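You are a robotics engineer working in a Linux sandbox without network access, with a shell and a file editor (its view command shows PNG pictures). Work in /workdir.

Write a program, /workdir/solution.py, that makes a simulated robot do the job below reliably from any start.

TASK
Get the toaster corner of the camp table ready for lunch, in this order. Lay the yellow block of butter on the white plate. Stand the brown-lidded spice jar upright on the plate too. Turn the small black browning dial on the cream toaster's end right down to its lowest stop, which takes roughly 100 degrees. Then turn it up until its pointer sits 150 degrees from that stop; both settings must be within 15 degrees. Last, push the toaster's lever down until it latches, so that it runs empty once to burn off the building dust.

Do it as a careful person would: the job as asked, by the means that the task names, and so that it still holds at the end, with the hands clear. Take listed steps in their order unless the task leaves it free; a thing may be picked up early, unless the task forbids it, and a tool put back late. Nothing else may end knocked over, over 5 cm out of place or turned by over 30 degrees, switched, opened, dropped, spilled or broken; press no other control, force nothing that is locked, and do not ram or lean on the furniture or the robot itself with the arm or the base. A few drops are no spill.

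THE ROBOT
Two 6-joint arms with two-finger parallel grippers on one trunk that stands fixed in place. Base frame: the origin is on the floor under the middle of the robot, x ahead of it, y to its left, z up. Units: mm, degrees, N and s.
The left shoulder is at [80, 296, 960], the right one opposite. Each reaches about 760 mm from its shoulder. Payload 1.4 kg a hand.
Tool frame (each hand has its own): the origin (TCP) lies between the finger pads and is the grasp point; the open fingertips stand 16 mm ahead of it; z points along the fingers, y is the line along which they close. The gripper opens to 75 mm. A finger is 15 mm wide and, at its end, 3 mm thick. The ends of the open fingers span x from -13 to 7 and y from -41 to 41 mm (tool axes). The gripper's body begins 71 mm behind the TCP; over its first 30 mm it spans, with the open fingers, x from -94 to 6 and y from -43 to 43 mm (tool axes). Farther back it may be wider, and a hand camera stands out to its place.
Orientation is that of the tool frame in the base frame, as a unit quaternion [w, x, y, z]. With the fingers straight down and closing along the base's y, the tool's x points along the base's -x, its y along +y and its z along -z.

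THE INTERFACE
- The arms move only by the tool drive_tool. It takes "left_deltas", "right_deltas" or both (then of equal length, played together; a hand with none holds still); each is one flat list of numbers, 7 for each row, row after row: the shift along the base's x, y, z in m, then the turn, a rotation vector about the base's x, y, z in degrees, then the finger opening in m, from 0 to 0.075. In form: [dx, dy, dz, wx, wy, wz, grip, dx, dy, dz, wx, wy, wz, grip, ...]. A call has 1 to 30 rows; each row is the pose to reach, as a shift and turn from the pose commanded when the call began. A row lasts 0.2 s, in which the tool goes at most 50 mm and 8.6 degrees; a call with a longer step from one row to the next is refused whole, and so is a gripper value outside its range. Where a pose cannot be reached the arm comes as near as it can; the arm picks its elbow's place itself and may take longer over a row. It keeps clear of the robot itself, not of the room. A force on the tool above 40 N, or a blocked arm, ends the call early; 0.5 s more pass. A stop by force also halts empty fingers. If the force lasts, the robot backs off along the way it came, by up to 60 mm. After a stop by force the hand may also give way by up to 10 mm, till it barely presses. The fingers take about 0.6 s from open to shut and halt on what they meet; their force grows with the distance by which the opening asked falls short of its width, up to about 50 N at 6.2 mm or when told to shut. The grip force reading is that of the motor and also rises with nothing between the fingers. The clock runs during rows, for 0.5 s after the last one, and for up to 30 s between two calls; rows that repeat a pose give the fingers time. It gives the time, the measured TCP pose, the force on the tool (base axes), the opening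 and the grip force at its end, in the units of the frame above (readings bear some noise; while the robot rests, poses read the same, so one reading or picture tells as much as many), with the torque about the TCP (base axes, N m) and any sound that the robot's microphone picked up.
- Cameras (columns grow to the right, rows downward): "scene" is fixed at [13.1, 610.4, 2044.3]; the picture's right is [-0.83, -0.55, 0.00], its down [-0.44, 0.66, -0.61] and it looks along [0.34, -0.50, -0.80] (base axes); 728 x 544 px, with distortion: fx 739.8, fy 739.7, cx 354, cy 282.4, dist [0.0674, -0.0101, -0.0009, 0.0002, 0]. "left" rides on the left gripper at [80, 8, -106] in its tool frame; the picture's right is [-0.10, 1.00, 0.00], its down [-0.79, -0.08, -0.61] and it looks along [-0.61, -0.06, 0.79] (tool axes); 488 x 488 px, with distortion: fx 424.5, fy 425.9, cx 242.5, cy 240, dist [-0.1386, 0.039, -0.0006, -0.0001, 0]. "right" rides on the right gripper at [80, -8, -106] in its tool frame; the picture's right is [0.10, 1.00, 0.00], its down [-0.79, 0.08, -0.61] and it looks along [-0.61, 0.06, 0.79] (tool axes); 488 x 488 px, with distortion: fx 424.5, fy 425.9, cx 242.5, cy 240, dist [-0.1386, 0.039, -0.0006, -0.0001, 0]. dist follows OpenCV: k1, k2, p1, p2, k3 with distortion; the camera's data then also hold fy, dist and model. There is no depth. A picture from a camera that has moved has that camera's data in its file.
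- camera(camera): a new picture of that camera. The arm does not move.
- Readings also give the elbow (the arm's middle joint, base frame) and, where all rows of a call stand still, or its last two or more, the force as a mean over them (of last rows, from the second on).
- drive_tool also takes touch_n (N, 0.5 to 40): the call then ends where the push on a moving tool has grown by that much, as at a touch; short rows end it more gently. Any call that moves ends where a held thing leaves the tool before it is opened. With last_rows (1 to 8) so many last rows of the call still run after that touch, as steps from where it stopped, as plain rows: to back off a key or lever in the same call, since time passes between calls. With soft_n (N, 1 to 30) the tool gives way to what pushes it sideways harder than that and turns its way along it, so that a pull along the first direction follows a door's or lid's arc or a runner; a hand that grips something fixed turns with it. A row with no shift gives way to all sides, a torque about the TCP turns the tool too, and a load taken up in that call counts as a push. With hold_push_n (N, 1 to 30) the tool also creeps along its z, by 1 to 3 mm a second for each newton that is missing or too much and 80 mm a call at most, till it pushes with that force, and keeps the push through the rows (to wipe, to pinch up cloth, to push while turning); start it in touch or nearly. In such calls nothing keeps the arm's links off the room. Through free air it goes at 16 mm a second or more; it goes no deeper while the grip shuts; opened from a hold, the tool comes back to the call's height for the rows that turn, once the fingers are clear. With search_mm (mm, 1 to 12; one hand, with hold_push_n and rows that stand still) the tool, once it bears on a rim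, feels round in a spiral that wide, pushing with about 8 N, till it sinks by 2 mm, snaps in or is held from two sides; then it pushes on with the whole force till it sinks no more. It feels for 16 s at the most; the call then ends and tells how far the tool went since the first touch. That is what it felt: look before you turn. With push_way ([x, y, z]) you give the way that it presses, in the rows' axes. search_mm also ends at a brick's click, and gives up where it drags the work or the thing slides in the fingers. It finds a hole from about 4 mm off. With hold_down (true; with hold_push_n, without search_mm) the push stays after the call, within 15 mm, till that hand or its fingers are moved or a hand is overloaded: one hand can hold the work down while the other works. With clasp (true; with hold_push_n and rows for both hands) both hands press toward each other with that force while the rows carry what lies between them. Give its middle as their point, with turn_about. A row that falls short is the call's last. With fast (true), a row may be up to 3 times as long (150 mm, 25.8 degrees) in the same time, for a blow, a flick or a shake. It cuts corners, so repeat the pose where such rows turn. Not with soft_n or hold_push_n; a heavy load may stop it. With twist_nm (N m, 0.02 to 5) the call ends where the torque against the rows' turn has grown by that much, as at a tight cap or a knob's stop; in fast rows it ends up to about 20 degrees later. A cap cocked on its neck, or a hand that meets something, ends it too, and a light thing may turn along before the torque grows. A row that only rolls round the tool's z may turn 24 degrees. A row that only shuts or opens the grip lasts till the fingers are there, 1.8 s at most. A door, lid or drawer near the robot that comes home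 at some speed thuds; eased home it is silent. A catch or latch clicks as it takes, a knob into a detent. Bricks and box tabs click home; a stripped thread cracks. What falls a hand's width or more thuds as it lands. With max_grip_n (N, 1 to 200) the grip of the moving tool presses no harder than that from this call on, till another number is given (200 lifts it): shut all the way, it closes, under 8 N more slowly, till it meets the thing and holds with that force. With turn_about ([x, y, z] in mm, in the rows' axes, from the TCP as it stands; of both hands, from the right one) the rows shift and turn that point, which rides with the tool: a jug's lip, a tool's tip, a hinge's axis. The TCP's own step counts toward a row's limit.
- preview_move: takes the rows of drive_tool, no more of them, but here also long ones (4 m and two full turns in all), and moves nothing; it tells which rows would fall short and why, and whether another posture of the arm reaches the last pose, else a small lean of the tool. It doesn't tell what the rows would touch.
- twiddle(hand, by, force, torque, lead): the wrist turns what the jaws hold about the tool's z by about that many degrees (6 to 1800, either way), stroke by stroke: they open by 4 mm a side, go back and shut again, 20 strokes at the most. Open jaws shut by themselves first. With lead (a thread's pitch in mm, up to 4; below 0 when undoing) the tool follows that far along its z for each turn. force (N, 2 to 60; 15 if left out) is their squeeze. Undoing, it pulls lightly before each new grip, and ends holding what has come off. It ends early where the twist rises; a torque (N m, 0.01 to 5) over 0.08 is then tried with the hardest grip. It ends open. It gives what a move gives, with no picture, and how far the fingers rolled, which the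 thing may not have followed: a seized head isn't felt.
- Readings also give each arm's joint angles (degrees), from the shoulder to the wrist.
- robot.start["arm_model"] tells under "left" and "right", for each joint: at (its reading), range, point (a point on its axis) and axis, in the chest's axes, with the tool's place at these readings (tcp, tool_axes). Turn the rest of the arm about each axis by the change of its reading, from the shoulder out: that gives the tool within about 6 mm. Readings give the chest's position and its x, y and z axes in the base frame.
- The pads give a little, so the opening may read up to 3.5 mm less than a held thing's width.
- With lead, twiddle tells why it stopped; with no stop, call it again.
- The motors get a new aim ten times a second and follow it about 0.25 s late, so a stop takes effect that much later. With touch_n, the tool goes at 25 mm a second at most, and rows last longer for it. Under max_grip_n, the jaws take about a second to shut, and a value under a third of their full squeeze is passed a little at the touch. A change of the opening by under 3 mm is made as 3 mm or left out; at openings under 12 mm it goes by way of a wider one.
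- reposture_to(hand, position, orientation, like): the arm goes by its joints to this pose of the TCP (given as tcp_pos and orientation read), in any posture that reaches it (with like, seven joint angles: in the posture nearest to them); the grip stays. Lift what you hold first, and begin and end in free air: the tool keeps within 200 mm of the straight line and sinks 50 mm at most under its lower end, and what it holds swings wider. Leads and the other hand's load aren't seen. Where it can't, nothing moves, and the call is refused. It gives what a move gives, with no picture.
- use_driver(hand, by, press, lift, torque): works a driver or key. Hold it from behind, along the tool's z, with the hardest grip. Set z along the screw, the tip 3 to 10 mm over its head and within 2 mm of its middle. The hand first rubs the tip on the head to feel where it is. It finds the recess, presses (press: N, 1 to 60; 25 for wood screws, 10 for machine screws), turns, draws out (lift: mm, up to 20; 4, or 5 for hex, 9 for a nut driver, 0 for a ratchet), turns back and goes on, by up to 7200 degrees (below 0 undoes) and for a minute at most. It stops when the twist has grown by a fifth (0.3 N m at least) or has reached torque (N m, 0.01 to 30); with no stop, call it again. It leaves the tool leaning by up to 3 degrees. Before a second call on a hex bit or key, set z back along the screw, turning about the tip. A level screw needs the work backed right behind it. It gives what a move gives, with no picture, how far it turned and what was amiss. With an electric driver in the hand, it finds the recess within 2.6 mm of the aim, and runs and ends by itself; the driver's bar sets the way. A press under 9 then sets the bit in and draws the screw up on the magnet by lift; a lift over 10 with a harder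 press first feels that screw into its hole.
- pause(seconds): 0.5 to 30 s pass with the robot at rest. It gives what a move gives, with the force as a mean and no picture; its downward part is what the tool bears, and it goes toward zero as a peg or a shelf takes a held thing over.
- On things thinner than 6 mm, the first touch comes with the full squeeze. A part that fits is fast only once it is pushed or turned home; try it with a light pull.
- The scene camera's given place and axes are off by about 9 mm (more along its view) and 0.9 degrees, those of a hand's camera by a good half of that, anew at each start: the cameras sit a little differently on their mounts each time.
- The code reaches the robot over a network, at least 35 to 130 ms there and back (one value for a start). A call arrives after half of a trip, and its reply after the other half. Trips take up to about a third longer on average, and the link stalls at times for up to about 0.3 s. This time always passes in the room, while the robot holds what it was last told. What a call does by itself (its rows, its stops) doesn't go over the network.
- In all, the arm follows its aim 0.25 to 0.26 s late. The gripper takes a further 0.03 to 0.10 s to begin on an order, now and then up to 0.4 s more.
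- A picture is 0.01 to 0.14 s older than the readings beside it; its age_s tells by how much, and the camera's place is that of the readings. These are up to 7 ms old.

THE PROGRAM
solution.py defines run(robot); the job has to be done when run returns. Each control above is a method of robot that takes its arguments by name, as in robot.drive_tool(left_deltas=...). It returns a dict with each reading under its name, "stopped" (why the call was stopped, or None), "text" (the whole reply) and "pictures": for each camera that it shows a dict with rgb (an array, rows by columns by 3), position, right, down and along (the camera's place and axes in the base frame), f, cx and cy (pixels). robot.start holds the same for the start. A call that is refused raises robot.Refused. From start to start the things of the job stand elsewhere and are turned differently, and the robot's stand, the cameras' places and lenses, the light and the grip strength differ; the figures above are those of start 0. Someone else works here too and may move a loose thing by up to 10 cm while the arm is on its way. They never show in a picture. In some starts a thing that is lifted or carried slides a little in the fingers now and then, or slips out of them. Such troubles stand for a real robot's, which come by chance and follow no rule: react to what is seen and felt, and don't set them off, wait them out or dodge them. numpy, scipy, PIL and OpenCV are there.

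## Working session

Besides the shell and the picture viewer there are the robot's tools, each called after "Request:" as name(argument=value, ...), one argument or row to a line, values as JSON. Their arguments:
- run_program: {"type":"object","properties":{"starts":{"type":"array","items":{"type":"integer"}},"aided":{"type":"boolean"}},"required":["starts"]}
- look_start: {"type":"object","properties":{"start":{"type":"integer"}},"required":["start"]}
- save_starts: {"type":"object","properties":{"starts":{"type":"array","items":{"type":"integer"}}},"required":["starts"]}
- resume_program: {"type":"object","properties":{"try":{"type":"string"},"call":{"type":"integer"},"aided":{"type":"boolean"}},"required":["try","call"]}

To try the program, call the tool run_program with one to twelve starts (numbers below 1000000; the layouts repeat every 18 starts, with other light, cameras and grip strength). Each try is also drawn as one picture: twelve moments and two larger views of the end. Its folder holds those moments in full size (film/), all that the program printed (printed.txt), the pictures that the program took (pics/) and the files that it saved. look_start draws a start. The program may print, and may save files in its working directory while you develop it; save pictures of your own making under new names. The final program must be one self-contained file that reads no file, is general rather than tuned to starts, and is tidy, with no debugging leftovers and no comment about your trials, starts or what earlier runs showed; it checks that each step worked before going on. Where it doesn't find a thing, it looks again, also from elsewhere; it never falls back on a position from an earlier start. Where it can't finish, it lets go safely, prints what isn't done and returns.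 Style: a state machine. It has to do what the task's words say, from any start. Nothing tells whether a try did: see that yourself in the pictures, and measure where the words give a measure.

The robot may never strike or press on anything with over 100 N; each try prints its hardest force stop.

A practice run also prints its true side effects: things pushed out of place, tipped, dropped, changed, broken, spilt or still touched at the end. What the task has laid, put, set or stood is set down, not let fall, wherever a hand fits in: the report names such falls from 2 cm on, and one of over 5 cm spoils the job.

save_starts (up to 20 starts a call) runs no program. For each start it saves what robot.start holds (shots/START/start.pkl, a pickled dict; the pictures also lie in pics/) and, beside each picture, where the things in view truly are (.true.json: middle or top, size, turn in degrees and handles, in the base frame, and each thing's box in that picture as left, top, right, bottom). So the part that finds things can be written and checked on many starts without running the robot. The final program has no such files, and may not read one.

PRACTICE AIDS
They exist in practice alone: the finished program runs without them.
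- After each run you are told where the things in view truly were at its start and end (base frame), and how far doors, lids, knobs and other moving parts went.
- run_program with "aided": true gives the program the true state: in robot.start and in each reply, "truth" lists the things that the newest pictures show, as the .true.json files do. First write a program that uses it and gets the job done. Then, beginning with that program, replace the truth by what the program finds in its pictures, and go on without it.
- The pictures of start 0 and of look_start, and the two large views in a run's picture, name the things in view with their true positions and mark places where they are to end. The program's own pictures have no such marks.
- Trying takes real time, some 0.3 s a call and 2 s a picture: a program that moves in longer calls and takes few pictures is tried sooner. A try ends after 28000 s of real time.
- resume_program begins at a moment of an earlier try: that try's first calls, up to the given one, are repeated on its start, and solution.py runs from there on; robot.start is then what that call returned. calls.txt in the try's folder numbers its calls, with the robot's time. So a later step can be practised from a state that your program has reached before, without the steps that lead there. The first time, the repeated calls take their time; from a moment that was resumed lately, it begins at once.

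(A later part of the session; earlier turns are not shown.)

```bash
cd /workdir && sed -n 1,330p src/50_job.py
```

```text
# ---------------------------------------------------------------------------- the job

GRAZING_ANGLE = 33.0    # a scene camera that stands lower than this over the table has a grazing view
DIAL_TO_STOP, DIAL_SETTING = 100.0, 150.0
DIAL_SQUEEZE = 10.0
LEVER_DOUBLING = 60.0   # the lever pushes back twice as hard this far down as at the top
FELT_LAG = (52.0, 8.0)  # the most that the hand is left to trail its aim at rest, in mm and degrees
MOST_TROUBLES = 7       # in a row, before the job is given up
MOST_STATES = 200


class Step(Enum):
    BUTTER = "butter laid on the plate"
    JAR = "spice jar stood on the plate"
    DIAL_DOWN = "dial turned down to its stop"
    DIAL_UP = "dial turned up by 150 degrees"
    LEVER = "lever latched"


class State(Enum):
    PARK = auto()
    ORIENT = auto()
    SURVEY = auto()
    INSPECT = auto()
    CHOOSE = auto()
    PICK = auto()
    CARRY = auto()
    REPLAN = auto()
    SET_DOWN = auto()
    REACH_DIAL = auto()
    DIAL_DOWN = auto()
    DIAL_UP = auto()
    REACH_LEVER = auto()
    PRESS_LEVER = auto()
    CHECK_LEVER = auto()
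    RECOVER = auto()
    GIVE_UP = auto()
    END = auto()


class Job:
    """The state machine. Each state is a method that does one step, checks it and names the next state."""

    def __init__(self, robot):
        self.robot = robot
        self.arms = [Arm(robot, name) for name in SIDES]
        self.arm = self.arms[0]     # the arm at work
        self.world = {}             # the pose of each thing found
        self.places = WORK_AREA     # where things are sought
        self.scene_excess = 0.0     # how much too high the scene camera's given place is
        self.todo = list(Step)
        self.troubles = 0
        self.after_parking = State.ORIENT
        self.transfer = None
        self.holding = False
        self.first_hold = None      # the fingers' gap and the imprint of the thing as it was gripped
        self.slides = 0
        self.strokes = None         # the hand's tilt and its range of swings at the dial
        self.stalls = 0             # strokes in a row that the dial did not follow
        self.dial_start = None      # the pointer's angle as it was found
        self.dial_stop = None       # and at the lowest stop
        self.push = None            # the hand's pose on top of the lever
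        self.pushes = 0

    def run(self):
        state = State.PARK
        for _ in range(MOST_STATES):
            try:
                state = getattr(self, state.name.lower())()
            except (Trouble, self.robot.Refused) as trouble:
                print(f"{state.name}: {trouble}")
                self.troubles += 1
                state = State.RECOVER if self.troubles < MOST_TROUBLES else State.GIVE_UP
            if state is State.END:
                return
        self.give_up()

    def done(self, step):
        if step in self.todo:
            self.todo.remove(step)
            self.troubles = 0
            print("done:", step.value)

    # ------------------------------------------------------------------------ looking

    def scene(self):
        picture = self.robot.camera(camera="scene")["pictures"]["scene"]
        view = View(picture, camera_of(picture).shifted(-self.scene_excess * Z))
        ray = view.camera.p - WORK_AREA.mean(0)
        view.grazing = ray[2] < np.sin(np.radians(GRAZING_ANGLE)) * norm(ray)
        for arm in self.arms:
            view.hide(arm.bodies())
        return view

    def views(self, sought=()):
        """The scene camera's view and then, as more are asked for, the raised hands' views, tied to a known thing."""
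        yield self.scene()
        for heading, arm in product((25, 40, 10), self.arms):
            arm.follow(joint_line(arm.joints, np.r_[heading, LOOKOUT[1:]]))
            view = arm.view()
            arm.follow(joint_line(arm.joints, PARKED))
            marks = [(model, self.world[thing]) for thing, model in ((PLATE, PLATE.model), (TOASTER, PANEL))
                     if thing in self.world and thing not in sought]
            if not marks or any(view.tie(*mark) for mark in marks):
                yield view

    def grounded(self, view, thing, seen):
        """The pose of a thing that was seen, moved along the line of sight onto the table or the plate."""
        pose, middle = view.slid_to(TABLE_Z, thing.model, seen), [thing.model.middle]
        for _ in range(3 if thing.grips else 0):
            height = resting(self.world[PLATE], thing, pose)(middle)[0, 2] - thing.model.middle[2]
            pose = view.slid_to(height, thing.model, seen)
        return resting(self.world[PLATE], thing, pose) if thing.grips else pose

    def note(self, thing, pose):
        if thing in JARS:
            self.world = without(without(self.world, JAR), FALLEN_JAR)
        if thing is FALLEN_JAR and (pose * LYING).R[2, 2] > 0.7:
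            thing, pose = JAR, pose * LYING
        self.world[thing] = pose
        if thing is TOASTER:
            self.world[LEVER] = pose

    def find(self, *things):
        """Looks for the things, in this order and from one place after another, until all are found."""
        missing = list(things)
        for view in self.views(missing):
            for thing in things:
                if thing is BUTTER and JAR in self.world:
                    view.hide([self.world[JAR](JAR.skin)])
                if thing in missing and view.can_place(thing) and (PLATE not in missing or not thing.grips):
                    seen = view.find_among(self.places, thing)
                    if seen is not None:
                        self.note(thing, self.grounded(view, thing, seen))
                        missing.remove(thing)
            if not missing:
                return
        raise Trouble(f"the {missing[0].name} is nowhere in sight")

    def refind(self, view, thing, reach):
        """The pose of a thing within reach of where it was, or None."""
        if thing not in self.world or not view.can_place(thing):
            return None
        seen = view.find_near(thing.model, self.world[thing], reach)
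        return seen and self.grounded(view, thing, seen)

    def sees_change(self):
        """Looks, with a thing in hand, whether any of the others has been moved."""
        view, held, changed = self.scene(), self.transfer.thing, False
        view.hide([(self.arm.pose * self.transfer.grip.inverse())(1.2 * held.skin)])
        for thing in (PLATE, JAR, BUTTER):
            pose = thing is not held and self.refind(view, thing, 110)
            if pose and norm(pose.p - self.world[thing].p) > 12:
                self.world[thing], changed = pose, True
        return changed

    def sight(self, thing, model, reach, leeway, yaws=(0,), tolerance=18.0):
        """Corrects the working arm's pose by a look at a thing. One that is far from its place has been moved."""
        view, expected = self.arm.view(), self.world[thing]
        seen = view.find_near(model, expected, reach, leeway, yaws, depth=reach / 2)
        if seen is None:
            raise Trouble(f"the {thing.name} is not in sight where it was")
        off = norm(seen([model.middle]) - expected([model.middle]))
        if off > tolerance + 6 * self.troubles:
            raise Trouble(f"the {thing.name} is {off:.0f} mm from where it was")
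        self.arm.correct(seen, expected)
        return view, seen

    def approach(self, arm, pose):
        """Puts an arm to work and brings its open hand to a pose."""
        self.arm, arm.opening = arm, WIDE
        arm.travel(arm.solve(pose)[0], self.world)

    # ------------------------------------------------------------------------ getting one's bearings

    def park(self):
        """Draws both hands back from the table, clear of the things and out of the scene camera's way."""
        for arm in self.arms:
            if not self.world:
                arm.follow(joint_line(arm.joints, np.r_[arm.joints[0], PARKED[1:]], PARKED))
            elif abs(arm.joints - PARKED).max() > 6:
                arm.travel(PARKED, self.world)
        return self.after_parking

    def orient(self):
        """Finds the toaster, which marks the furniture too, and ties each arm to it by a look at its end."""
        view, leeway = self.scene(), (40, 40, 40, 0.7, 0.7, 5)
        seen = view.find_among(self.places, TOASTER, leeway) or view.find_among(self.places, PLATE, leeway)
        if seen is not None:
            self.scene_excess += seen.p[2] - TABLE_Z
        self.find(TOASTER, PLATE)
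        toaster = self.world[TABLE] = self.world[FURNITURE] = self.world[TOASTER]
        self.places = WORK_AREA[toaster.inverse()(WORK_AREA)[:, 0] > TABLE_EDGE]
        for arm in self.arms:
            shoulder = shoulder_of(arm.side)
            heading = bearing(toaster.p - shoulder)
            arm.error[:2] = self.arm.error[:2]
            self.approach(arm, Pose(shoulder + about(Z, heading) @ (370, 0, 120), pointing(heading, 62)))
            self.sight(TOASTER, TOASTER_END, 70, (40, 40, 20, 3, 3, 3), tolerance=90.0)
            arm.travel(PARKED, self.world)
        self.after_parking = State.SURVEY
        self.find(JAR)
        return State.SURVEY

    def survey(self):
        """Sees where everything is. From afar a fallen jar can pass for a standing one, so a moved one is inspected."""
        self.find(TOASTER, PLATE, BUTTER)
        if JAR in self.world and (self.troubles < 2 or Step.JAR not in self.todo):
            for view in islice(self.views(), 3):
                if pose := self.refind(view, JAR, 25):
                    self.note(JAR, pose)
                    return State.CHOOSE
        return State.INSPECT

    def inspect(self):
        """Seeks the jar from close above, where it seems to be and then all over, and sees how it stands or lies."""
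        scene = self.scene()
        guesses = [(jar, scene.find_among(self.places, jar)) for jar in JARS if scene.can_place(jar)]
        lids = [pose([jar.model.middle])[0] for jar, pose in guesses if pose]
        lids = lids or [self.world[jar]([jar.model.middle])[0] for jar in JARS if jar in self.world]
        spots = self.world[TABLE](lattice((-190, -100), (-140, 0, 140, 260), [30]))
        for spot in [np.mean(lids, axis=0), *spots] if lids else spots:
            self.approach(*plan_look(self.arms, self.world, spot))
            view = self.arm.view()
            self.park()
            for jar in JARS:
                seen = view.find_among(self.places, jar)
                if seen is not None and seen.p[2] > TABLE_Z - 18:   # lower still, it cannot be standing
                    self.note(jar, self.grounded(view, jar, seen))
                    if JAR in self.world:
                        self.note(JAR, self.refind(scene, JAR, 30) or self.world[JAR])
                    return State.CHOOSE
        raise Trouble("the jar is nowhere in sight")

    def choose(self):
        """Decides by where the things are what is to be done next."""
        for thing, step in (FALLEN_JAR, Step.JAR), (BUTTER, Step.BUTTER), (JAR, Step.JAR):
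            if thing in self.world:
                if self.is_served(thing):
                    self.done(step)
                    continue
                self.todo = [other for other in Step if other in self.todo or other is step]
                self.transfer = plan_next(self.arms, self.world, thing)
                if self.transfer is None:
                    raise Trouble(f"neither arm can take the {thing.name} where it belongs")
                return State.PICK
        return State.REACH_DIAL if Step.DIAL_UP in self.todo else State.REACH_LEVER

    def is_served(self, thing):
        """Whether it is in the plate's well; the butter has to leave room for the jar."""
        if thing is FALLEN_JAR or norm((self.world[thing].p - self.world[PLATE].p)[:2]) > WELL_RADIUS - 15:
            return False
        return thing is JAR or self.is_served(JAR) or roomiest_spot(self.world)[1] > JAR.width / 2

    # ------------------------------------------------------------------------ the butter and the jar

    def pick(self):
        """Closes in on the thing by sight, grips it and lifts it."""
        arm, thing, grip = self.transfer.arm, self.transfer.thing, self.transfer.grip
        hand = self.world[thing] * grip
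        leeway = (20, 20, 12, 2, 2, 6) if thing is BUTTER else (20, 20, 12, 0.3, 0.3, 0.1)
        self.approach(arm, hand.backed(HOVER))
        self.sight(thing, thing.model, 45, leeway, (-8, 0, 8) if thing is BUTTER else (0,))
        arm.settle(hand.backed(HOVER - 10), within=5.0)
        arm.settle(hand.backed(30), within=3.5, pace=10.0)
        self.sight(thing, thing.model, 12, leeway, tolerance=12.0)
        arm.settle(hand, pace=10.0)
        hold = squared(thing, grip)
        if thing is BUTTER and norm(grip.step_to(hold)) > 5:    # a grip askew would dent it, so it is only turned
            arm.set_fingers(thing.width + 1.5, thing.squeeze)
            return self.let_go(hand)
        arm.grasp(thing)
        self.holding, self.transfer.grip = True, hold.shifted((arm.pose.p - hand.p) * Z)
        self.first_hold = arm.gap, arm.imprint(thing.marking)
        arm.glide(arm.pose.shifted(thing.skim * Z), pace=2.0)
        self.check_hold()
        return State.REPLAN if self.sees_change() else State.CARRY

    def check_hold(self):
        if self.arm.is_empty:
            raise Trouble(f"the {self.transfer.thing.name} has slipped out of the fingers")

    def has_slid(self):
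        """Whether the thing lies otherwise in the fingers than when it was gripped."""
        self.check_hold()
        arm, thing, (gap, imprint) = self.arm, self.transfer.thing, self.first_hold
        now = np.pad(arm.imprint(thing.marking), ((150, 150), (10, 10)))
        pixels = abs(cv2.matchTemplate(now, imprint, cv2.TM_CCORR).max(1).argmax() - 150)
        return gap - arm.gap > 2.5 or arm.squeeze < 0.3 * thing.squeeze or pixels > 25 + 8 * self.slides

    def carry(self):
        """Carries the thing to just above its goal, keeping it low so that a slip does little harm."""
        arm, thing, grip, goal = self.arm, self.transfer.thing, self.transfer.grip, self.transfer.goal
        _, low, high = carry_way(arm, self.world, thing, grip, arm.pose * grip.inverse(), goal)
        if len(low.p) > 1:
            arm.glide(*low[1:] * grip)
            self.check_hold()
            if self.sees_change():
                return State.REPLAN
        arm.settle(high[0] * grip, within=4.0, pace=10.0, most_lag=np.inf)
        if self.has_slid():
            self.slides += 1
            return self.break_off("it has slid in the fingers")
        arm.glide(*high[1:] * grip, goal.shifted(min(thing.skim + 10, 20) * Z) * grip)
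        self.check_hold()
        return State.REPLAN if self.sees_change() else State.SET_DOWN

    def replan(self):
        """Finds a new goal for the thing in hand: where it belongs, if it is its turn, or else on the table."""
        in_turn = self.transfer.thing is not JAR or self.is_served(BUTTER)
        return self.reroute(proper_goals, table_goals) if in_turn else self.reroute(table_goals)

    def reroute(self, *kinds_of_goals):
        """Sends the thing in hand to the first kind of goal that it can be taken to with good room."""
        thing, grip = self.transfer.thing, self.transfer.grip
        world = {**self.world, thing: raised(thing, self.arm.pose * grip.inverse(), CARRY_HEIGHT)}
        plan = None
        for goals in kinds_of_goals:
            if rating_of(plan) < ROOM_GOOD:
                plan = plan_transfer([self.arm], world, thing, grip[None], *goals(world, thing)) or plan
        if plan is None:
            return self.break_off("there is no way on")
        self.transfer = plan
        return State.CARRY

    def break_off(self, reason):
        """Has the thing in hand set down where it is, to be taken anew."""
        thing = self.transfer.thing
```

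```bash
cd /workdir && sed -n 330,510p src/50_job.py; dev/build.sh dev/rec0.py
```

```text
        thing = self.transfer.thing
        print(f"the {thing.name} is set down again: {reason}")
        self.transfer.goal = raised(thing, self.arm.pose * self.transfer.grip.inverse(), 0.0)
        return State.SET_DOWN

    def set_down(self):
        """Lowers the thing until it stands and lets it go."""
        arm, hand = self.arm, self.transfer.goal * self.transfer.grip
        self.lower(hand)
        if arm.pose.p[2] - hand.p[2] > 20 + 8 * self.troubles and not self.has_slid():
            arm.back_off(10, rise=20.0)
            raise Trouble(f"the {self.transfer.thing.name} has come down on something")
        self.note(self.transfer.thing, self.transfer.goal)
        return self.let_go(hand)

    def let_go(self, hand):
        """Opens the fingers and leaves a grip the way the hand came in."""
        self.arm.set_fingers(WIDE)
        self.holding = False
        self.arm.glide(self.arm.pose.backed(30).shifted(4 * Z), hand.backed(HOVER), pace=10.0)
        return State.PARK

    def lower(self, over):
        """Lowers the hand through a pose until what it holds stops sinking."""
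        heights = [self.arm.pose.p[2]]
        for _ in range(30):
            self.arm.glide(over.shifted((heights[-1] - 7.5 - over.p[2]) * Z), pace=4.0)
            self.check_hold()
            heights.append(self.arm.pose.p[2])
            if len(heights) > 2 and heights[-3] - heights[-1] < 4.5:
                return
        raise Trouble("the held thing meets no ground")

    # ------------------------------------------------------------------------ the dial

    def reach_dial(self):
        """Brings the open fingers before the dial."""
        plan = plan_strokes(self.arms, self.world)
        if plan is None:
            raise Trouble("neither arm reaches the dial")
        arm, tilt, low, high = plan
        self.strokes, self.stalls = (tilt, low, high), 0
        hand = dial_hold(self.world[TOASTER], tilt, (low + high) / 2)
        self.approach(arm, hand.backed(HOVER))
        self.sight(TOASTER, PANEL, 35, (20, 20, 12, 2, 2, 2), tolerance=25.0)
        arm.opening = DIAL_OPENING
        arm.settle(hand.backed(25), pace=10.0)
        return State.DIAL_DOWN if Step.DIAL_DOWN in self.todo else State.DIAL_UP

    def dial_down(self):
        """Turns the dial down, stroke by stroke, until its pointer no longer follows the hand."""
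        pointer = self.read_dial()
        if self.dial_start is None:
            self.dial_start = pointer
        for _ in range(16):
            left = DIAL_TO_STOP + wrap(pointer - self.dial_start)
            pointer = self.stroke(-max(left + 5, 14))
            if self.stalls >= (1 if left < 15 else 3):
                self.dial_stop, self.stalls = pointer, 0
                self.done(Step.DIAL_DOWN)
                return State.DIAL_UP
        raise Trouble("the dial does not come to its stop")

    def dial_up(self):
        """Turns the dial up until its pointer is at the setting."""
        pointer = self.read_dial()
        for _ in range(18):
            wanted = wrap(self.dial_stop + DIAL_SETTING - pointer)
            if abs(wanted) < (9 if self.stalls else 5):     # a detent undoes small turns
                self.arm.back_off(HOVER)
                self.done(Step.DIAL_UP)
                return State.PARK
            pointer = self.stroke(wanted + 2 * np.sign(wanted))
        raise Trouble("the dial does not come to its setting")

    def read_dial(self):
        view, seen = self.sight(TOASTER, PANEL, 12, (8, 8, 8, 1.5, 1, 1), tolerance=14.0)
        pointer = view.pointer(seen)
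        if pointer is None:
            raise Trouble("the dial's pointer is not in sight")
        return pointer

    def stroke(self, wanted):
        """Grips the dial, harder after a stall, turns it by up to this much, lets go and reads the pointer."""
        arm, toaster = self.arm, self.world[TOASTER]
        tilt, low, high = self.strokes
        made = np.clip(wanted, low - high, high - low)
        start, end = (low + high - made) / 2, (low + high + made) / 2
        swing = bearing((toaster.R.T @ arm.pose.R)[1:, 1])
        arm.glide(*dial_hold(toaster, tilt, np.linspace(swing, start, 5)[1:]).shifted(-5 * toaster.R[:, 0]))
        before = self.read_dial()
        arm.settle(dial_hold(toaster, tilt, start), within=1.7)
        arm.set_fingers(0.0, DIAL_SQUEEZE * min(1 + self.stalls, 3))
        if abs(arm.gap - DIAL_WIDTH) > 5:
            raise Trouble(f"the dial is not gripped: the fingers are {arm.gap:.0f} mm apart")
        arm.glide(*dial_hold(toaster, tilt, np.linspace(start, end, 7)[1:]))
        arm.set_fingers(DIAL_OPENING)
        after = self.read_dial()
        self.stalls = self.stalls + 1 if wrap(after - before) / made < 0.3 else 0
        return after

    # ------------------------------------------------------------------------ the lever

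    def reach_lever(self):
        """Brings the shut fingertips over the lever's knob."""
        plan = plan_push(self.arms, self.world)
        if plan is None:
            raise Trouble("neither arm reaches the lever")
        arm, look, self.push = plan
        self.approach(arm, look)
        self.sight(TOASTER, TOASTER_END, 35, (20, 20, 12, 2, 2, 2), tolerance=25.0)
        arm.opening = 0.0
        arm.settle(self.push.shifted(12 * Z).backed(30), within=4.0, max_grip_n=FULL_SQUEEZE)
        arm.settle(self.push.shifted(10 * Z), within=2.5, pace=8.0)
        return State.PRESS_LEVER

    def press_lever(self):
        """Feels how hard the lever pushes back, then takes it down in one stroke that allows for the joints' give."""
        arm, hand = self.arm, self.push
        self.after_parking = State.CHECK_LEVER
        free, depth = arm.strain, -10.0
        for _ in range(14):
            arm.glide(hand.shifted(-(depth + 12) * Z), pace=6.0)
            depth, load = hand.p[2] - arm.pose.p[2], arm.strain - free
            if depth > 30 or (norm(arm.lag.reshape(2, 3), axis=1) > FELT_LAG).any():
                break
        down, up = np.linspace(depth, LEVER_TRAVEL, 15)[1:], np.linspace(LEVER_TRAVEL, 38, 9)[1:]
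        loads = (LEVER_DOUBLING + down) / (LEVER_DOUBLING + max(depth, 0)) * 1.2 ** self.pushes
        loads = np.r_[loads, loads[-1] * np.r_[np.linspace(1.05, 1.3, 6), 1.3, 1.3, np.linspace(1.1, 0, 8)]]
        depths = np.r_[down, np.full(8, LEVER_TRAVEL), up]
        self.pushes += 1
        arm.follow(arm.solve(hand.shifted(-np.outer(depths, Z)))[0], more_strain=np.outer(loads - 1, load))
        arm.glide(hand.shifted(8 * Z))
        arm.back_off(HOVER)
        arm.opening = WIDE
        return State.PARK

    def check_lever(self):
        """Sees, with the hands clear, whether the lever has stayed down."""
        for view in self.views():
            up, down = (view.find_near(LEVER.model, self.world[LEVER].shifted(-depth * Z), 15, (8, 8, 4, 0.3, 0.3, 0.3))
                        for depth in (0, LEVER_TRAVEL))
            if down and not up:
                self.done(Step.LEVER)
                return State.END
            if up and not down:
                self.after_parking = State.SURVEY
                raise Trouble("the lever has come up again")
        raise Trouble("the lever is nowhere in sight")

    # ------------------------------------------------------------------------ when something goes wrong

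    def recover(self):
        """Has what is still held set down; otherwise lets go, backs off and starts afresh."""
        self.holding = self.holding and not self.arm.is_empty
        if self.holding:
            return self.break_off("it has slid in the fingers") if self.has_slid() else self.reroute(table_goals)
        self.arm.set_fingers(WIDE)
        self.arm.back_off(HOVER)
        return State.PARK

    def give_up(self):
        """Sets down what is held, takes the hands clear and tells what is left."""
        with suppress(Trouble, self.robot.Refused):
            if self.holding:
                self.lower(self.arm.pose)
        self.holding = False
        with suppress(Trouble, self.robot.Refused):
            self.recover()
            self.park()
        print("not done:", "; ".join(step.value for step in self.todo))
        return State.END


def run(robot):
    Job(robot).run()
```

Request:
run_program(
  starts=[1047],
  aided=true,
)

```text
start 1047: the program ran to its end; ended at 600 s after 257 calls; force stops 0; side effects: none; picture: runs/051_start1047/film.png
truly, at the start (base frame, mm): butter middle [570.0, 25.0, 898.0], turned 102.0 degrees; dinner plate middle [560.0, 230.0, 892.0], turned 180.0 degrees; spice jar middle [482.0, -154.0, 930.0], turned 131.0 degrees; toaster browning dial middle [712.0, 20.0, 918.0], turned to 100.0 degrees (shut 0.0, open 250.0); toaster lever middle [821.0, 50.0, 1006.0], slid to -0.0 (shut 0.0, open 76.0); microwave timer dial middle [430.0, 426.0, 977.0], turned to 0.0 degrees (shut 0.0, open 300.0); lid middle [482.0, -154.0, 974.0], turned 131.0 degrees; microwave power dial middle [430.0, 426.0, 1074.0], turned to 180.0 degrees (shut 0.0, open 180.0); microwave door middle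 [458.0, 656.0, 1021.0], turned to 0.0 degrees (shut 0.0, open 100.0)
truly, at the end (base frame, mm): butter middle [542.0, 239.0, 904.0], turned -131.0 degrees; dinner plate middle [560.0, 230.0, 892.0], turned 180.0 degrees; spice jar middle [601.0, 205.0, 936.0], turned 131.0 degrees; toaster browning dial middle [711.0, 19.0, 918.0], turned to 149.5 degrees (shut 0.0, open 250.0); toaster lever middle [820.0, 49.0, 931.0], slid to 75.4 (shut 0.0, open 76.0); microwave timer dial middle [430.0, 426.0, 977.0], turned to 0.0 degrees (shut 0.0, open 300.0); microwave power dial middle [430.0, 426.0, 1074.0], turned to 180.0 degrees (shut 0.0, open 180.0); lid middle [601.0, 205.0, 981.0], turned 131.0 degrees
truly, parts that move: toaster browning dial turns from 0 (shut) to 250 (open) degrees: 100 at the start, -0 to 154.3 on the way, 149.5 at the end; toaster lever slides from 0 (shut) to 76 (open) mm: -0 at the start, -0 to 75.4 on the way, 75.4 at the end; microwave timer dial turns from 0 (shut) to 300 (open) degrees: 0 at the start, 0 to 0 on the way, 0 at the end; microwave power dial turns from 0 (shut) to 180 (open) degrees: 180 at the start, 180 to 180 on the way, 180 at the end; microwave door turns from 0 (shut) to 100 (open) degrees: 0 at the start, 0 to 0 on the way, 0 at the end; toaster cancel button slides from 0 (shut) to 2 (open) mm: -0 at the start, -0 to -0 on the way, -0 at the end
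PICK: the butter is 18 mm from where it was
PICK: what the left hand sees does not lie as it was thought to
PICK: the butter is not in sight where it was
PICK: what the left hand sees does not lie as it was thought to
done: butter laid on the plate
done: spice jar stood on the plate
done: dial turned down to its stop
done: dial turned up by 150 degrees
done: lever latched
```

```bash
cd /workdir && cut -c1-230 runs/051_start1047/notes.txt | sed -n 1,130p; ls runs/050_start1047 runs/050_start1047/pics | head -80
```

```text
[0] == PARK
[1]  r t5 n20 at [ 176. -301.  989.] off [-1.  -0.8  1.4  0.  -0.4 -0.3] dq [ -0.1 -47.9   9.6  22.3   0.3   0.2] strain [ 0.5  0.6  0.1 -0.2  0.1  0.1] F [1. 2. 2.] gap 75.0 0.0
[2]  l t9 n20 at [176. 300. 987.] off [-1.5  0.  -0.6  0.1 -0.4  0.2] dq [  0.3 -47.8   9.7  22.4   0.5   0.3] strain [-0.1  0.8 -0.4  0.1 -0.2 -0.3] F [0. 0. 1.] gap 75.0 0.0
[2] == ORIENT
[3]   locate dark 3 (array([708. ,  43.5, 887.9]), 0.4, [1.0, 0.97])
[4]   locate dark 3 (array([707.7,  43.3, 880.3]), 0.4, [1.0, 0.97])
[4]   locate bright 1 (array([544.7, 247.7, 890.2]), -1.4, [1.0, 0.99])
[6]  r t18 n32 at [ 389. -125. 1075.] off [ 1.5  3.2 -4.8 -0.2  0.5 -0.1] dq [ 28.2  49.6 -54.5  -6.6   0.1   0.1] strain [ 0.1 -0.3  0.1  0.  -0.1 -0.3] F [-4. -2. -3.] gap 75.0 0.0
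[7]   mount right [ 0.4  1.2  4.6 -0.1 -0.1 -0.1]
[7]   locate dark 4 (array([713.6,  13.4, 865.6]), -0.8, [1.0, 0.94])
[7]   correct right by [-12.1  20.6  -2.8   0.1  -3.    1.2] error [-12.1  20.6  -2.8   0.1  -3.    1.2]
[9]  r t27 n33 at [ 163. -278.  985.] off [-2.1  1.1  0.5  0.3 -0.7  0.9] dq [-28.2 -49.9  54.8   6.5  -0.3  -0.5] strain [-0.   0.8 -0.  -0.2  0.3  0.4] F [1. 2. 2.] gap 75.0 0.0
[11]  l t35 n34 at [ 409.  161. 1077.] off [ 5.2 -1.9 -3.3  0.2  0.1  0. ] dq [ 24.   54.4 -60.7  -5.2   0.9   1.8] strain [-0.1 -0.5  0.5  0.2 -0.3 -0.3] F [-6.  3. -4.] gap 75.0 0.2
[12]   mount left [ 1.1  4.8  2.5  0.1 -0.1 -0. ]
[12]   locate dark 4 (array([699.7,  21.9, 883.6]), -2.8, [1.0, 0.94])
[12]   correct left by [-2.2 -1.5 -7.2  1.3 -1.3  3.2] error [-14.3  19.1  -7.2   1.3  -1.3   3.2]
[14]  l t44 n35 at [158. 317. 979.] off [-4.6 -1.8 -1.2 -0.2  0.2 -0.7] dq [-24.1 -54.8  61.    5.7  -1.1  -2.1] strain [-0.6  0.5 -0.2 -0.1  0.1 -0.1] F [ 1. -1.  2.] gap 75.0 0.1
[15]   locate brown 1 (array([ 469.9, -135.9,  883.8]), -2.1, [1.0, 0.97])
[15] == SURVEY
[16]   locate dark 3 (array([707.6,  43.2, 880.4]), 0.4, [1.0, 0.97])
[16]   locate bright 1 (array([544.7, 247.7, 890.2]), -1.6, [1.0, 0.99])
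[16]   locate yellow 1 (array([557.3,  45.8, 883.3]), 102.3, [1.0, 0.96])
[17]   locate brown 1 (array([ 469.9, -135.8,  883.5]), -3.0, [1.0, 0.94])
[17] == CHOOSE
[17] == PICK butter left 6 goal [549.  283.5 886. ]
[20]  l t64 n69 at [553. 109. 952.] off [ 6.3  5.7 -1.5  0.2 -0.8  0.7] dq [ 12.7  90.8 -83.  -16.  -46.2 -56.5] strain [ 0.1 -0.1  0.4  0.3 -0.3  0. ] F [-2.  0.  0.] gap 75.0 0.1
[21]   locate yellow 1 (array([564.9,  38.6, 883.7]), 102.4, [1.0, 0.63])
[21]   correct left by [ -0.9  18.3 -14.3  -8.4   5.6   0.4] error [-15.2  37.4 -21.5  -7.2   4.3   3.6]
[22]  l t65 n4 at [544.  97. 946.] off [-4.3  0.3 -0.5 -0.2  0.7 -0.3] dq [ 6.1 -1.  -2.5  0.4 10.4  0.6] strain [ 0.1 -0.2  0.5 -0.3  0.3  0. ] F [-6.  2. -2.] gap 75.0 0.1
[23]  l t66 n4 at [554.  70. 925.] off [ 0.2 -0.1  0.8  0.1 -0.4 -0.2] dq [ 2.6  4.4 -2.6 -4.   1.7  2.8] strain [ 0.  -0.1  0.4 -0.3  0.1  0.4] F [ 2. -0.  1.] gap 75.0 0.0
[24]   locate yellow 1 (array([556.7,  47.7, 863. ]), 103.6, [0.72, 0.9])
[24] TROUBLE in pick the butter is 18 mm from where it was
[24] == RECOVER
[25]  l t68 n2 at [554.  70. 925.] off [-1.6  0.4  0.   0.1  0.  -0. ] dq [0. 0. 0. 0. 0. 0.] strain [ 0.   0.1  0.1 -0.1  0.1  0.3] F [-3.  2. -1.] gap 75.0 0.0
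[26]  l t70 n11 at [542. 126. 981.] off [ 0.3 -0.1 -1.5  0.2  0.1  0.2] dq [-5.6 -4.8 -5.4 13.8 -2.6 -6.1] strain [-0.1 -0.  -0.2  0.2 -0.2 -0.2] F [-0. -0. -3.] gap 75.0 0.0
[26] == PARK
[29]  l t86 n68 at [159. 336. 967.] off [-2.3 -1.4  1.  -0.2 -0.2 -0.3] dq [-15.7 -88.9  93.1   5.5  36.7  59.6] strain [-0.5  0.6 -0.2 -0.3 -0.1 -0.4] F [ 0. -0.  2.] gap 75.0 0.1
[29] == SURVEY
[30]   locate dark 3 (array([707.8,  43.3, 880.3]), 0.4, [1.0, 0.97])
[30]   locate bright 1 (array([544.7, 247.7, 890.3]), -1.5, [1.0, 0.99])
[30]   locate yellow 1 (array([557.1,  45.4, 884. ]), 102.2, [1.0, 0.95])
[31]   locate brown 1 (array([ 469.9, -135.8,  883.5]), -3.5, [1.0, 0.97])
[31] == CHOOSE
[31] == PICK butter left 7 goal [549.  283.5 886. ]
[34]  l t109 n68 at [549. 116. 950.] off [ 4.6  3.3 -3.3  0.2 -0.3  0.6] dq [ 16.6  88.6 -84.5 -14.3 -36.4 -58.3] strain [-0.1  0.1 -0.   0.3 -0.5 -0.4] F [-8.  2. -2.] gap 75.0 0.0
[35]   locate yellow 1 (array([558.2,  44. , 872.4]), 104.1, [1.0, 0.57])
[35]   correct left by [ 1.5 -1.8 12.4  4.1 -0.9 -1.8] error [-13.7  35.6  -9.1  -3.1   3.4   1.8]
[36]  l t110 n2 at [543. 106. 940.] off [-2.9  1.1 -6.6  0.7  0.6 -0.4] dq [ -0.   -4.1  12.5 -10.7  -3.4   3.7] strain [-0.1 -0.7  0.3 -0.3 -0.6  0.2] F [14. -2.  2.] gap 75.0 0.0
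[37]  l t111 n1 at [545. 106. 947.] off [-0.8  0.9  0.1 -0.5  0.2 -0.1] dq [-0.1 -0.5 -0.  -1.  -0.2  0.9] strain [ 0.1 -0.5 -0.2 -0.1  0.1  0.3] F [-2.  0. -2.] gap 75.0 0.0
[38]  l t112 n4 at [553.  76. 932.] off [ 1.3 -2.4  7.8 -0.4 -1.   0. ] dq [ 2.9  4.  -1.9 -3.8  1.9  2.8] strain [-0.   0.1 -0.   0.3  0.  -0.1] F [-13.   3.  -2.] gap 75.0 0.0
[39]  l t113 n1 at [551.  78. 925.] off [-1.  -0.7  0.7  0.   0.3 -0.1] dq [-0.2  0.7 -0.   0.6 -0.1 -0.4] strain [-0.1 -0.1  0.6 -0.4  0.1 -0. ] F [ 7. -0.  2.] gap 75.0 0.0
[40]   locate yellow 1 (array([550.7,  56.7, 882.7]), 88.6, [0.9, 0.7])
[40] TROUBLE in correct what the left hand sees does not lie as it was thought to
[40] TROUBLE in pick what the left hand sees does not lie as it was thought to
[40] == RECOVER
[41]  l t114 n2 at [551.  79. 924.] off [-1.7  0.5 -0.1  0.1  0.  -0.1] dq [0. 0. 0. 0. 0. 0.] strain [-0.  -0.   0.3 -0.2  0.1 -0. ] F [ 1. -1.  1.] gap 75.0 0.0
[42]  l t117 n11 at [539. 135. 979.] off [-0.  -0.5 -3.3  0.1  0.4  0.1] dq [-5.9 -5.3 -4.6 14.3 -2.8 -6.8] strain [-0.1 -0.3 -0.1  0.1 -0.1 -0.2] F [ 3. -1. -0.] gap 75.0 0.1
[42] == PARK
[45]  l t132 n66 at [162. 336. 979.] off [-1.7  0.3  1.  -0.1 -0.7 -0.2] dq [-13.4 -83.6  78.9  14.6  41.2  58. ] strain [ 0.2  0.7 -0.2 -0.1  0.1  0.3] F [0. 0. 2.] gap 75.0 0.1
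[45] == SURVEY
[46]   locate dark 3 (array([707.7,  43.3, 880.3]), 0.4, [1.0, 0.97])
[46]   locate bright 1 (array([544.8, 247.7, 890.2]), -1.5, [1.0, 0.99])
[46]   locate yellow 1 (array([556.9,  45.3, 884.2]), 102.3, [1.0, 0.93])
[46] == INSPECT
[47]   locate brown 1 (array([ 469.9, -135.7,  883.4]), -2.0, [1.0, 0.97])
[47]   locate brown 1 (array([ 500.8, -102.6,  879.8]), 49.8, [1.0, 0.73])
[49]  r t141 n35 at [ 400. -142. 1056.] off [ 6.1  0.6 -5.4 -0.3  0.1 -0.6] dq [ 21.7  55.7 -59.6  -1.4   3.    8.3] strain [ 0.1 -0.4  0.2  0.5 -0.1  0. ] F [-4. -2. -2.] gap 75.0 0.1
[50] == PARK
[52]  r t150 n35 at [ 161. -279.  984.] off [-4.2  0.1 -0.8 -0.  -0.1  0.2] dq [-21.6 -55.8  59.7   1.9  -2.8  -8. ] strain [-0.1  0.6 -0.2 -0.1 -0.1  0.1] F [2. 3. 2.] gap 75.0 0.1
[52]   locate brown 1 (array([ 465.2, -135.6,  881.4]), 2.5, [1.0, 0.96])
[52]   locate brown 1 (array([ 469.5, -136.2,  884.7]), 0.7, [1.0, 0.97])
[52] == CHOOSE
[52] == PICK butter left 11 goal [544.2 283.1 886. ]
[55]  l t166 n67 at [547. 107. 954.] off [ 1.4 -1.2 -3.9  0.2  0.1  0.1] dq [ 17.9  89.5 -84.5 -14.7 -34.9 -54.7] strain [ 0.1  0.1 -0.   0.2 -0.2  0.1] F [-6.  2. -2.] gap 75.0 0.0
[56]   locate yellow 1 (array([560.6,  46.7, 878.7]), 102.3, [1.0, 0.49])
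[56]   correct left by [2.8 0.6 2.1 0.3 3.6 0.1] error [-10.9  36.2  -7.   -2.8   7.    1.9]
[57]  l t167 n2 at [543. 102. 944.] off [-4.4  0.7 -6.7  0.3  1.5 -0.1] dq [  1.   -6.1  13.1 -10.6   0.9   0.2] strain [ 0.1 -0.6  0.2 -0.5  0.1 -0. ] F [13. -3.  2.] gap 75.0 0.1
[58]  l t168 n1 at [547. 101. 952.] off [-0.3 -0.3  0.8 -0.  -0.3  0.1] dq [ 0.  -0.6  0.  -1.1  0.3  0.1] strain [ 0.  -0.1 -0.6  0.1 -0.1 -0.2] F [11. -2.  2.] gap 75.0 0.1
[59]  l t169 n4 at [554.  77. 930.] off [ 1.6 -0.5  4.3 -0.3 -0.9 -0.4] dq [ 2.3  4.1 -1.3 -3.6  1.   2.1] strain [ 0.1  0.2 -0.5  0.4  0.1  0.2] F [-6.  3. -1.] gap 75.0 0.0
[60]  l t170 n1 at [553.  76. 929.] off [ 0.5 -0.9  3.1 -0.  -0.4  0.1] dq [ 0.   0.4 -0.   0.4  0.2  0.3] strain [-0.   0.3 -0.2  0.3 -0.1  0.1] F [ 4. -1.  2.] gap 75.0 0.0
[61]   locate yellow 1 None
[61] TROUBLE in pick the butter is not in sight where it was
[61] == RECOVER
[62]  l t171 n2 at [552.  76. 928.] off [-1.9  0.1 -0.   0.1  0.  -0. ] dq [0. 0. 0. 0. 0. 0.] strain [-0.1  0.4 -0.5  0.5 -0.  -0.1] F [1. 0. 2.] gap 75.0 0.0
[63]  l t174 n11 at [541. 128. 991.] off [-0.   0.4 -0.6  0.1  0.1  0.3] dq [-5.3 -5.5 -5.4 14.  -2.7 -5.6] strain [-0.   0.1 -0.2  0.2 -0.2 -0.3] F [-2.  0. -3.] gap 75.0 0.1
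[63] == PARK
[66]  l t189 n64 at [164. 336. 982.] off [-2.   0.   1.2 -0.2 -0.3 -0.3] dq [-15.9 -81.1  77.5  16.1  35.   57.2] strain [ 0.3  0.8 -0.2 -0.3  0.1  0.2] F [ 1. -0.  2.] gap 75.0 0.1
[66] == SURVEY
[67]   locate dark 3 (array([707.7,  43.3, 880.3]), 0.4, [1.0, 0.97])
[67]   locate bright 1 (array([544.7, 247.7, 890.2]), -1.4, [1.0, 0.99])
[67]   locate yellow 1 (array([557. ,  45.2, 884.3]), 102.2, [1.0, 0.96])
[67] == INSPECT
[68]   locate brown 1 (array([ 469.9, -135.8,  883.5]), -1.5, [1.0, 0.97])
[68]   locate brown 1 (array([ 500.7, -102.6,  879.9]), 49.8, [1.0, 0.73])
[70]  r t198 n35 at [ 397. -142. 1058.] off [ 3.2  0.5 -3.3  0.2  0.2 -0.4] dq [ 21.6  55.7 -59.8  -1.7   2.4   7.7] strain [ 0.2 -0.  -0.1  0.4  0.1 -0.1] F [-1. -1. -0.] gap 75.0 0.1
[71] == PARK
[73]  r t206 n34 at [ 164. -280.  986.] off [-1.4 -0.5  0.8  0.  -0.3  0.5] dq [-21.5 -55.3  59.5   1.6  -2.2  -7.8] strain [0.5 0.5 0.  0.  0.3 0.6] F [1. 1. 1.] gap 75.0 0.1
[73]   locate brown 1 (array([ 465.7, -135.9,  881.4]), -1.6, [1.0, 0.96])
[73]   locate brown 1 (array([ 469.6, -136.1,  884.5]), -3.0, [1.0, 0.97])
[73] == CHOOSE
[73] == PICK butter left 14 goal [535.  279.7 886. ]
[76]  l t222 n66 at [550. 100. 959.] off [ 3.4 -3.4 -3.4  0.1 -0.4  0. ] dq [ 20.2  88.  -83.6 -15.4 -29.  -54.8] strain [-0.  -0.1  0.5  0.4 -0.2 -0. ] F [-1.  1.  0.] gap 75.0 0.0
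[77]   locate yellow 1 (array([555.8,  48. , 876.3]), 101.8, [1.0, 0.8])
[77]   correct left by [-4.6 -8.1  7.4  5.  -4.9  0.8] error [-15.5  28.1   0.4   2.2   2.1   2.7]
[78]  l t223 n3 at [543.  98. 954.] off [-4.9  1.1 -0.9  0.4  0.7 -0.1] dq [-2.7  5.5 -7.1  5.6 -7.4 -0.7] strain [-0.1  0.1 -0.  -0.1 -0.3 -0. ] F [-9.  2. -3.] gap 75.0 0.0
[79]  l t224 n1 at [550.  96. 956.] off [ 2.4 -0.8  0.7  0.  -0.4  0.1] dq [-0.1  0.9 -1.7 -0.1 -0.1  0.1] strain [-0.1 -0.5  1.3 -0.3 -0.5 -0.1] F [-13.   3.  -4.] gap 75.0 0.0
[80]  l t226 n4 at [550.  76. 927.] off [-2.4  0.7 -0.7 -0.3  0.4 -0.3] dq [ 2.1  1.6  3.5 -6.1  0.7  2.4] strain [ 0.  -0.   0.2 -0.2  0.1  0.2] F [4. 1. 2.] gap 75.0 0.1
[81]   locate yellow 1 (array([552. ,  48.8, 888.7]), 92.2, [0.92, 0.63])
[81] TROUBLE in correct what the left hand sees does not lie as it was thought to
[81] TROUBLE in pick what the left hand sees does not lie as it was thought to
[81] == RECOVER
[82]  l t227 n2 at [550.  76. 927.] off [-2.   0.6  0.3  0.1  0.1 -0.1] dq [0. 0. 0. 0. 0. 0.] strain [ 0.   0.1 -0.2  0.1  0.1  0.1] F [0. 1. 1.] gap 75.0 0.2
[83]  l t230 n11 at [541. 124. 995.] off [ 0.6  0.2  0.9  0.2 -0.4  0.3] dq [ -4.8   3.6 -23.6  23.3  -1.9  -5.5] strain [-0.1  2.3 -4.4  2.6 -0.5 -0.3] F [-6.  0. -1.] gap 75.0 0.2
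[83] == PARK
[86]  l t246 n73 at [160. 326. 994.] off [-1.  -1.6  6.1 -0.3  0.3 -0.6] dq [-14.7 -97.3 108.1  -4.8  37.5  58.7] strain [-0.5  0.6  0.6 -0.4 -0.1 -0.2] F [ 0. -0.  1.] gap 75.0 0.2
[86] == SURVEY
[87]   locate dark 3 (array([707.7,  43.2, 880.3]), 0.4, [1.0, 0.97])
[87]   locate bright 1 (array([544.7, 247.7, 890.2]), -1.4, [1.0, 0.99])
[87]   locate yellow 1 (array([556.9,  45.2, 884.3]), 102.2, [1.0, 0.96])
[87] == INSPECT
[88]   locate brown 1 (array([ 469.9, -135.8,  883.6]), -2.4, [1.0, 0.97])
[88]   locate brown 1 (array([ 500.7, -102.6,  880. ]), 49.8, [1.0, 0.74])
[90]  r t255 n35 at [ 396. -140. 1056.] off [ 1.8  3.3 -5.4 -0.2  0.4 -0.5] dq [ 22.   55.2 -59.4  -1.5   2.7   8.3] strain [ 0.  -0.3 -0.2  0.5 -0.1 -0.2] F [-3. -3. -5.] gap 75.0 0.1
[91] == PARK
[93]  r t263 n35 at [ 162. -278.  986.] off [-2.5  1.5  1.   0.2 -0.8  0.5] dq [-22.2 -55.6  59.5   1.4  -2.8  -8.4] strain [-0.5  0.7 -0.1 -0.1  0.  -0.3] F [1. 2. 1.] gap 75.0 0.0
[93]   locate brown 1 (array([ 465.6, -135.6,  881.4]), 1.1, [1.0, 0.96])
[93]   locate brown 1 (array([ 469.6, -136.1,  884.5]), -1.1, [1.0, 0.97])
[93] == CHOOSE
[93] == PICK butter left 18 goal [527.5 273.5 886. ]
[96]  l t279 n68 at [549. 112. 955.] off [ 3.1  3.5 -2.7  0.2 -0.4  0.8] dq [ 14.6  87.7 -78.3 -19.2 -41.3 -56.3] strain [-0.2  0.9 -0.6  1.1 -0.6 -0.6] F [-0.  1.  1.] gap 75.0 0.1
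runs/050_start1047:
calls.txt
film
film.png
pics
printed.txt
solution.py

runs/050_start1047/pics:
000_left.json
000_left.png
000_right.json
000_right.png
000_scene.json
000_scene.png
004_scene.json
004_scene.png
005_scene.json
005_scene.png
009_right.json
009_right.png
016_left.json
016_left.png
020_scene.json
020_scene.png
021_scene.json
021_scene.png
022_scene.json
022_scene.png
028_left.json
028_left.png
033_left.json
033_left.png
041_scene.json
041_scene.png
042_scene.json
042_scene.png
048_left.json
048_left.png
054_left.json
054_left.png
062_scene.json
062_scene.png
063_scene.json
063_scene.png
067_right.json
067_right.png
075_left.json
075_left.png
079_left.json
079_left.png
084_left.json
084_left.png
086_left.json
086_left.png
088_left.json
088_left.png
098_scene.json
098_scene.png
099_scene.json
099_scene.png
102_right.json
102_right.png
110_left.json
110_left.png
117_scene.json
117_scene.png
118_scene.json
118_scene.png
121_right.json
121_right.png
129_left.json
129_left.png
134_left.json
134_left.png
152_left.json
152_left.png
161_scene.json
161_scene.png
162_scene.json
```

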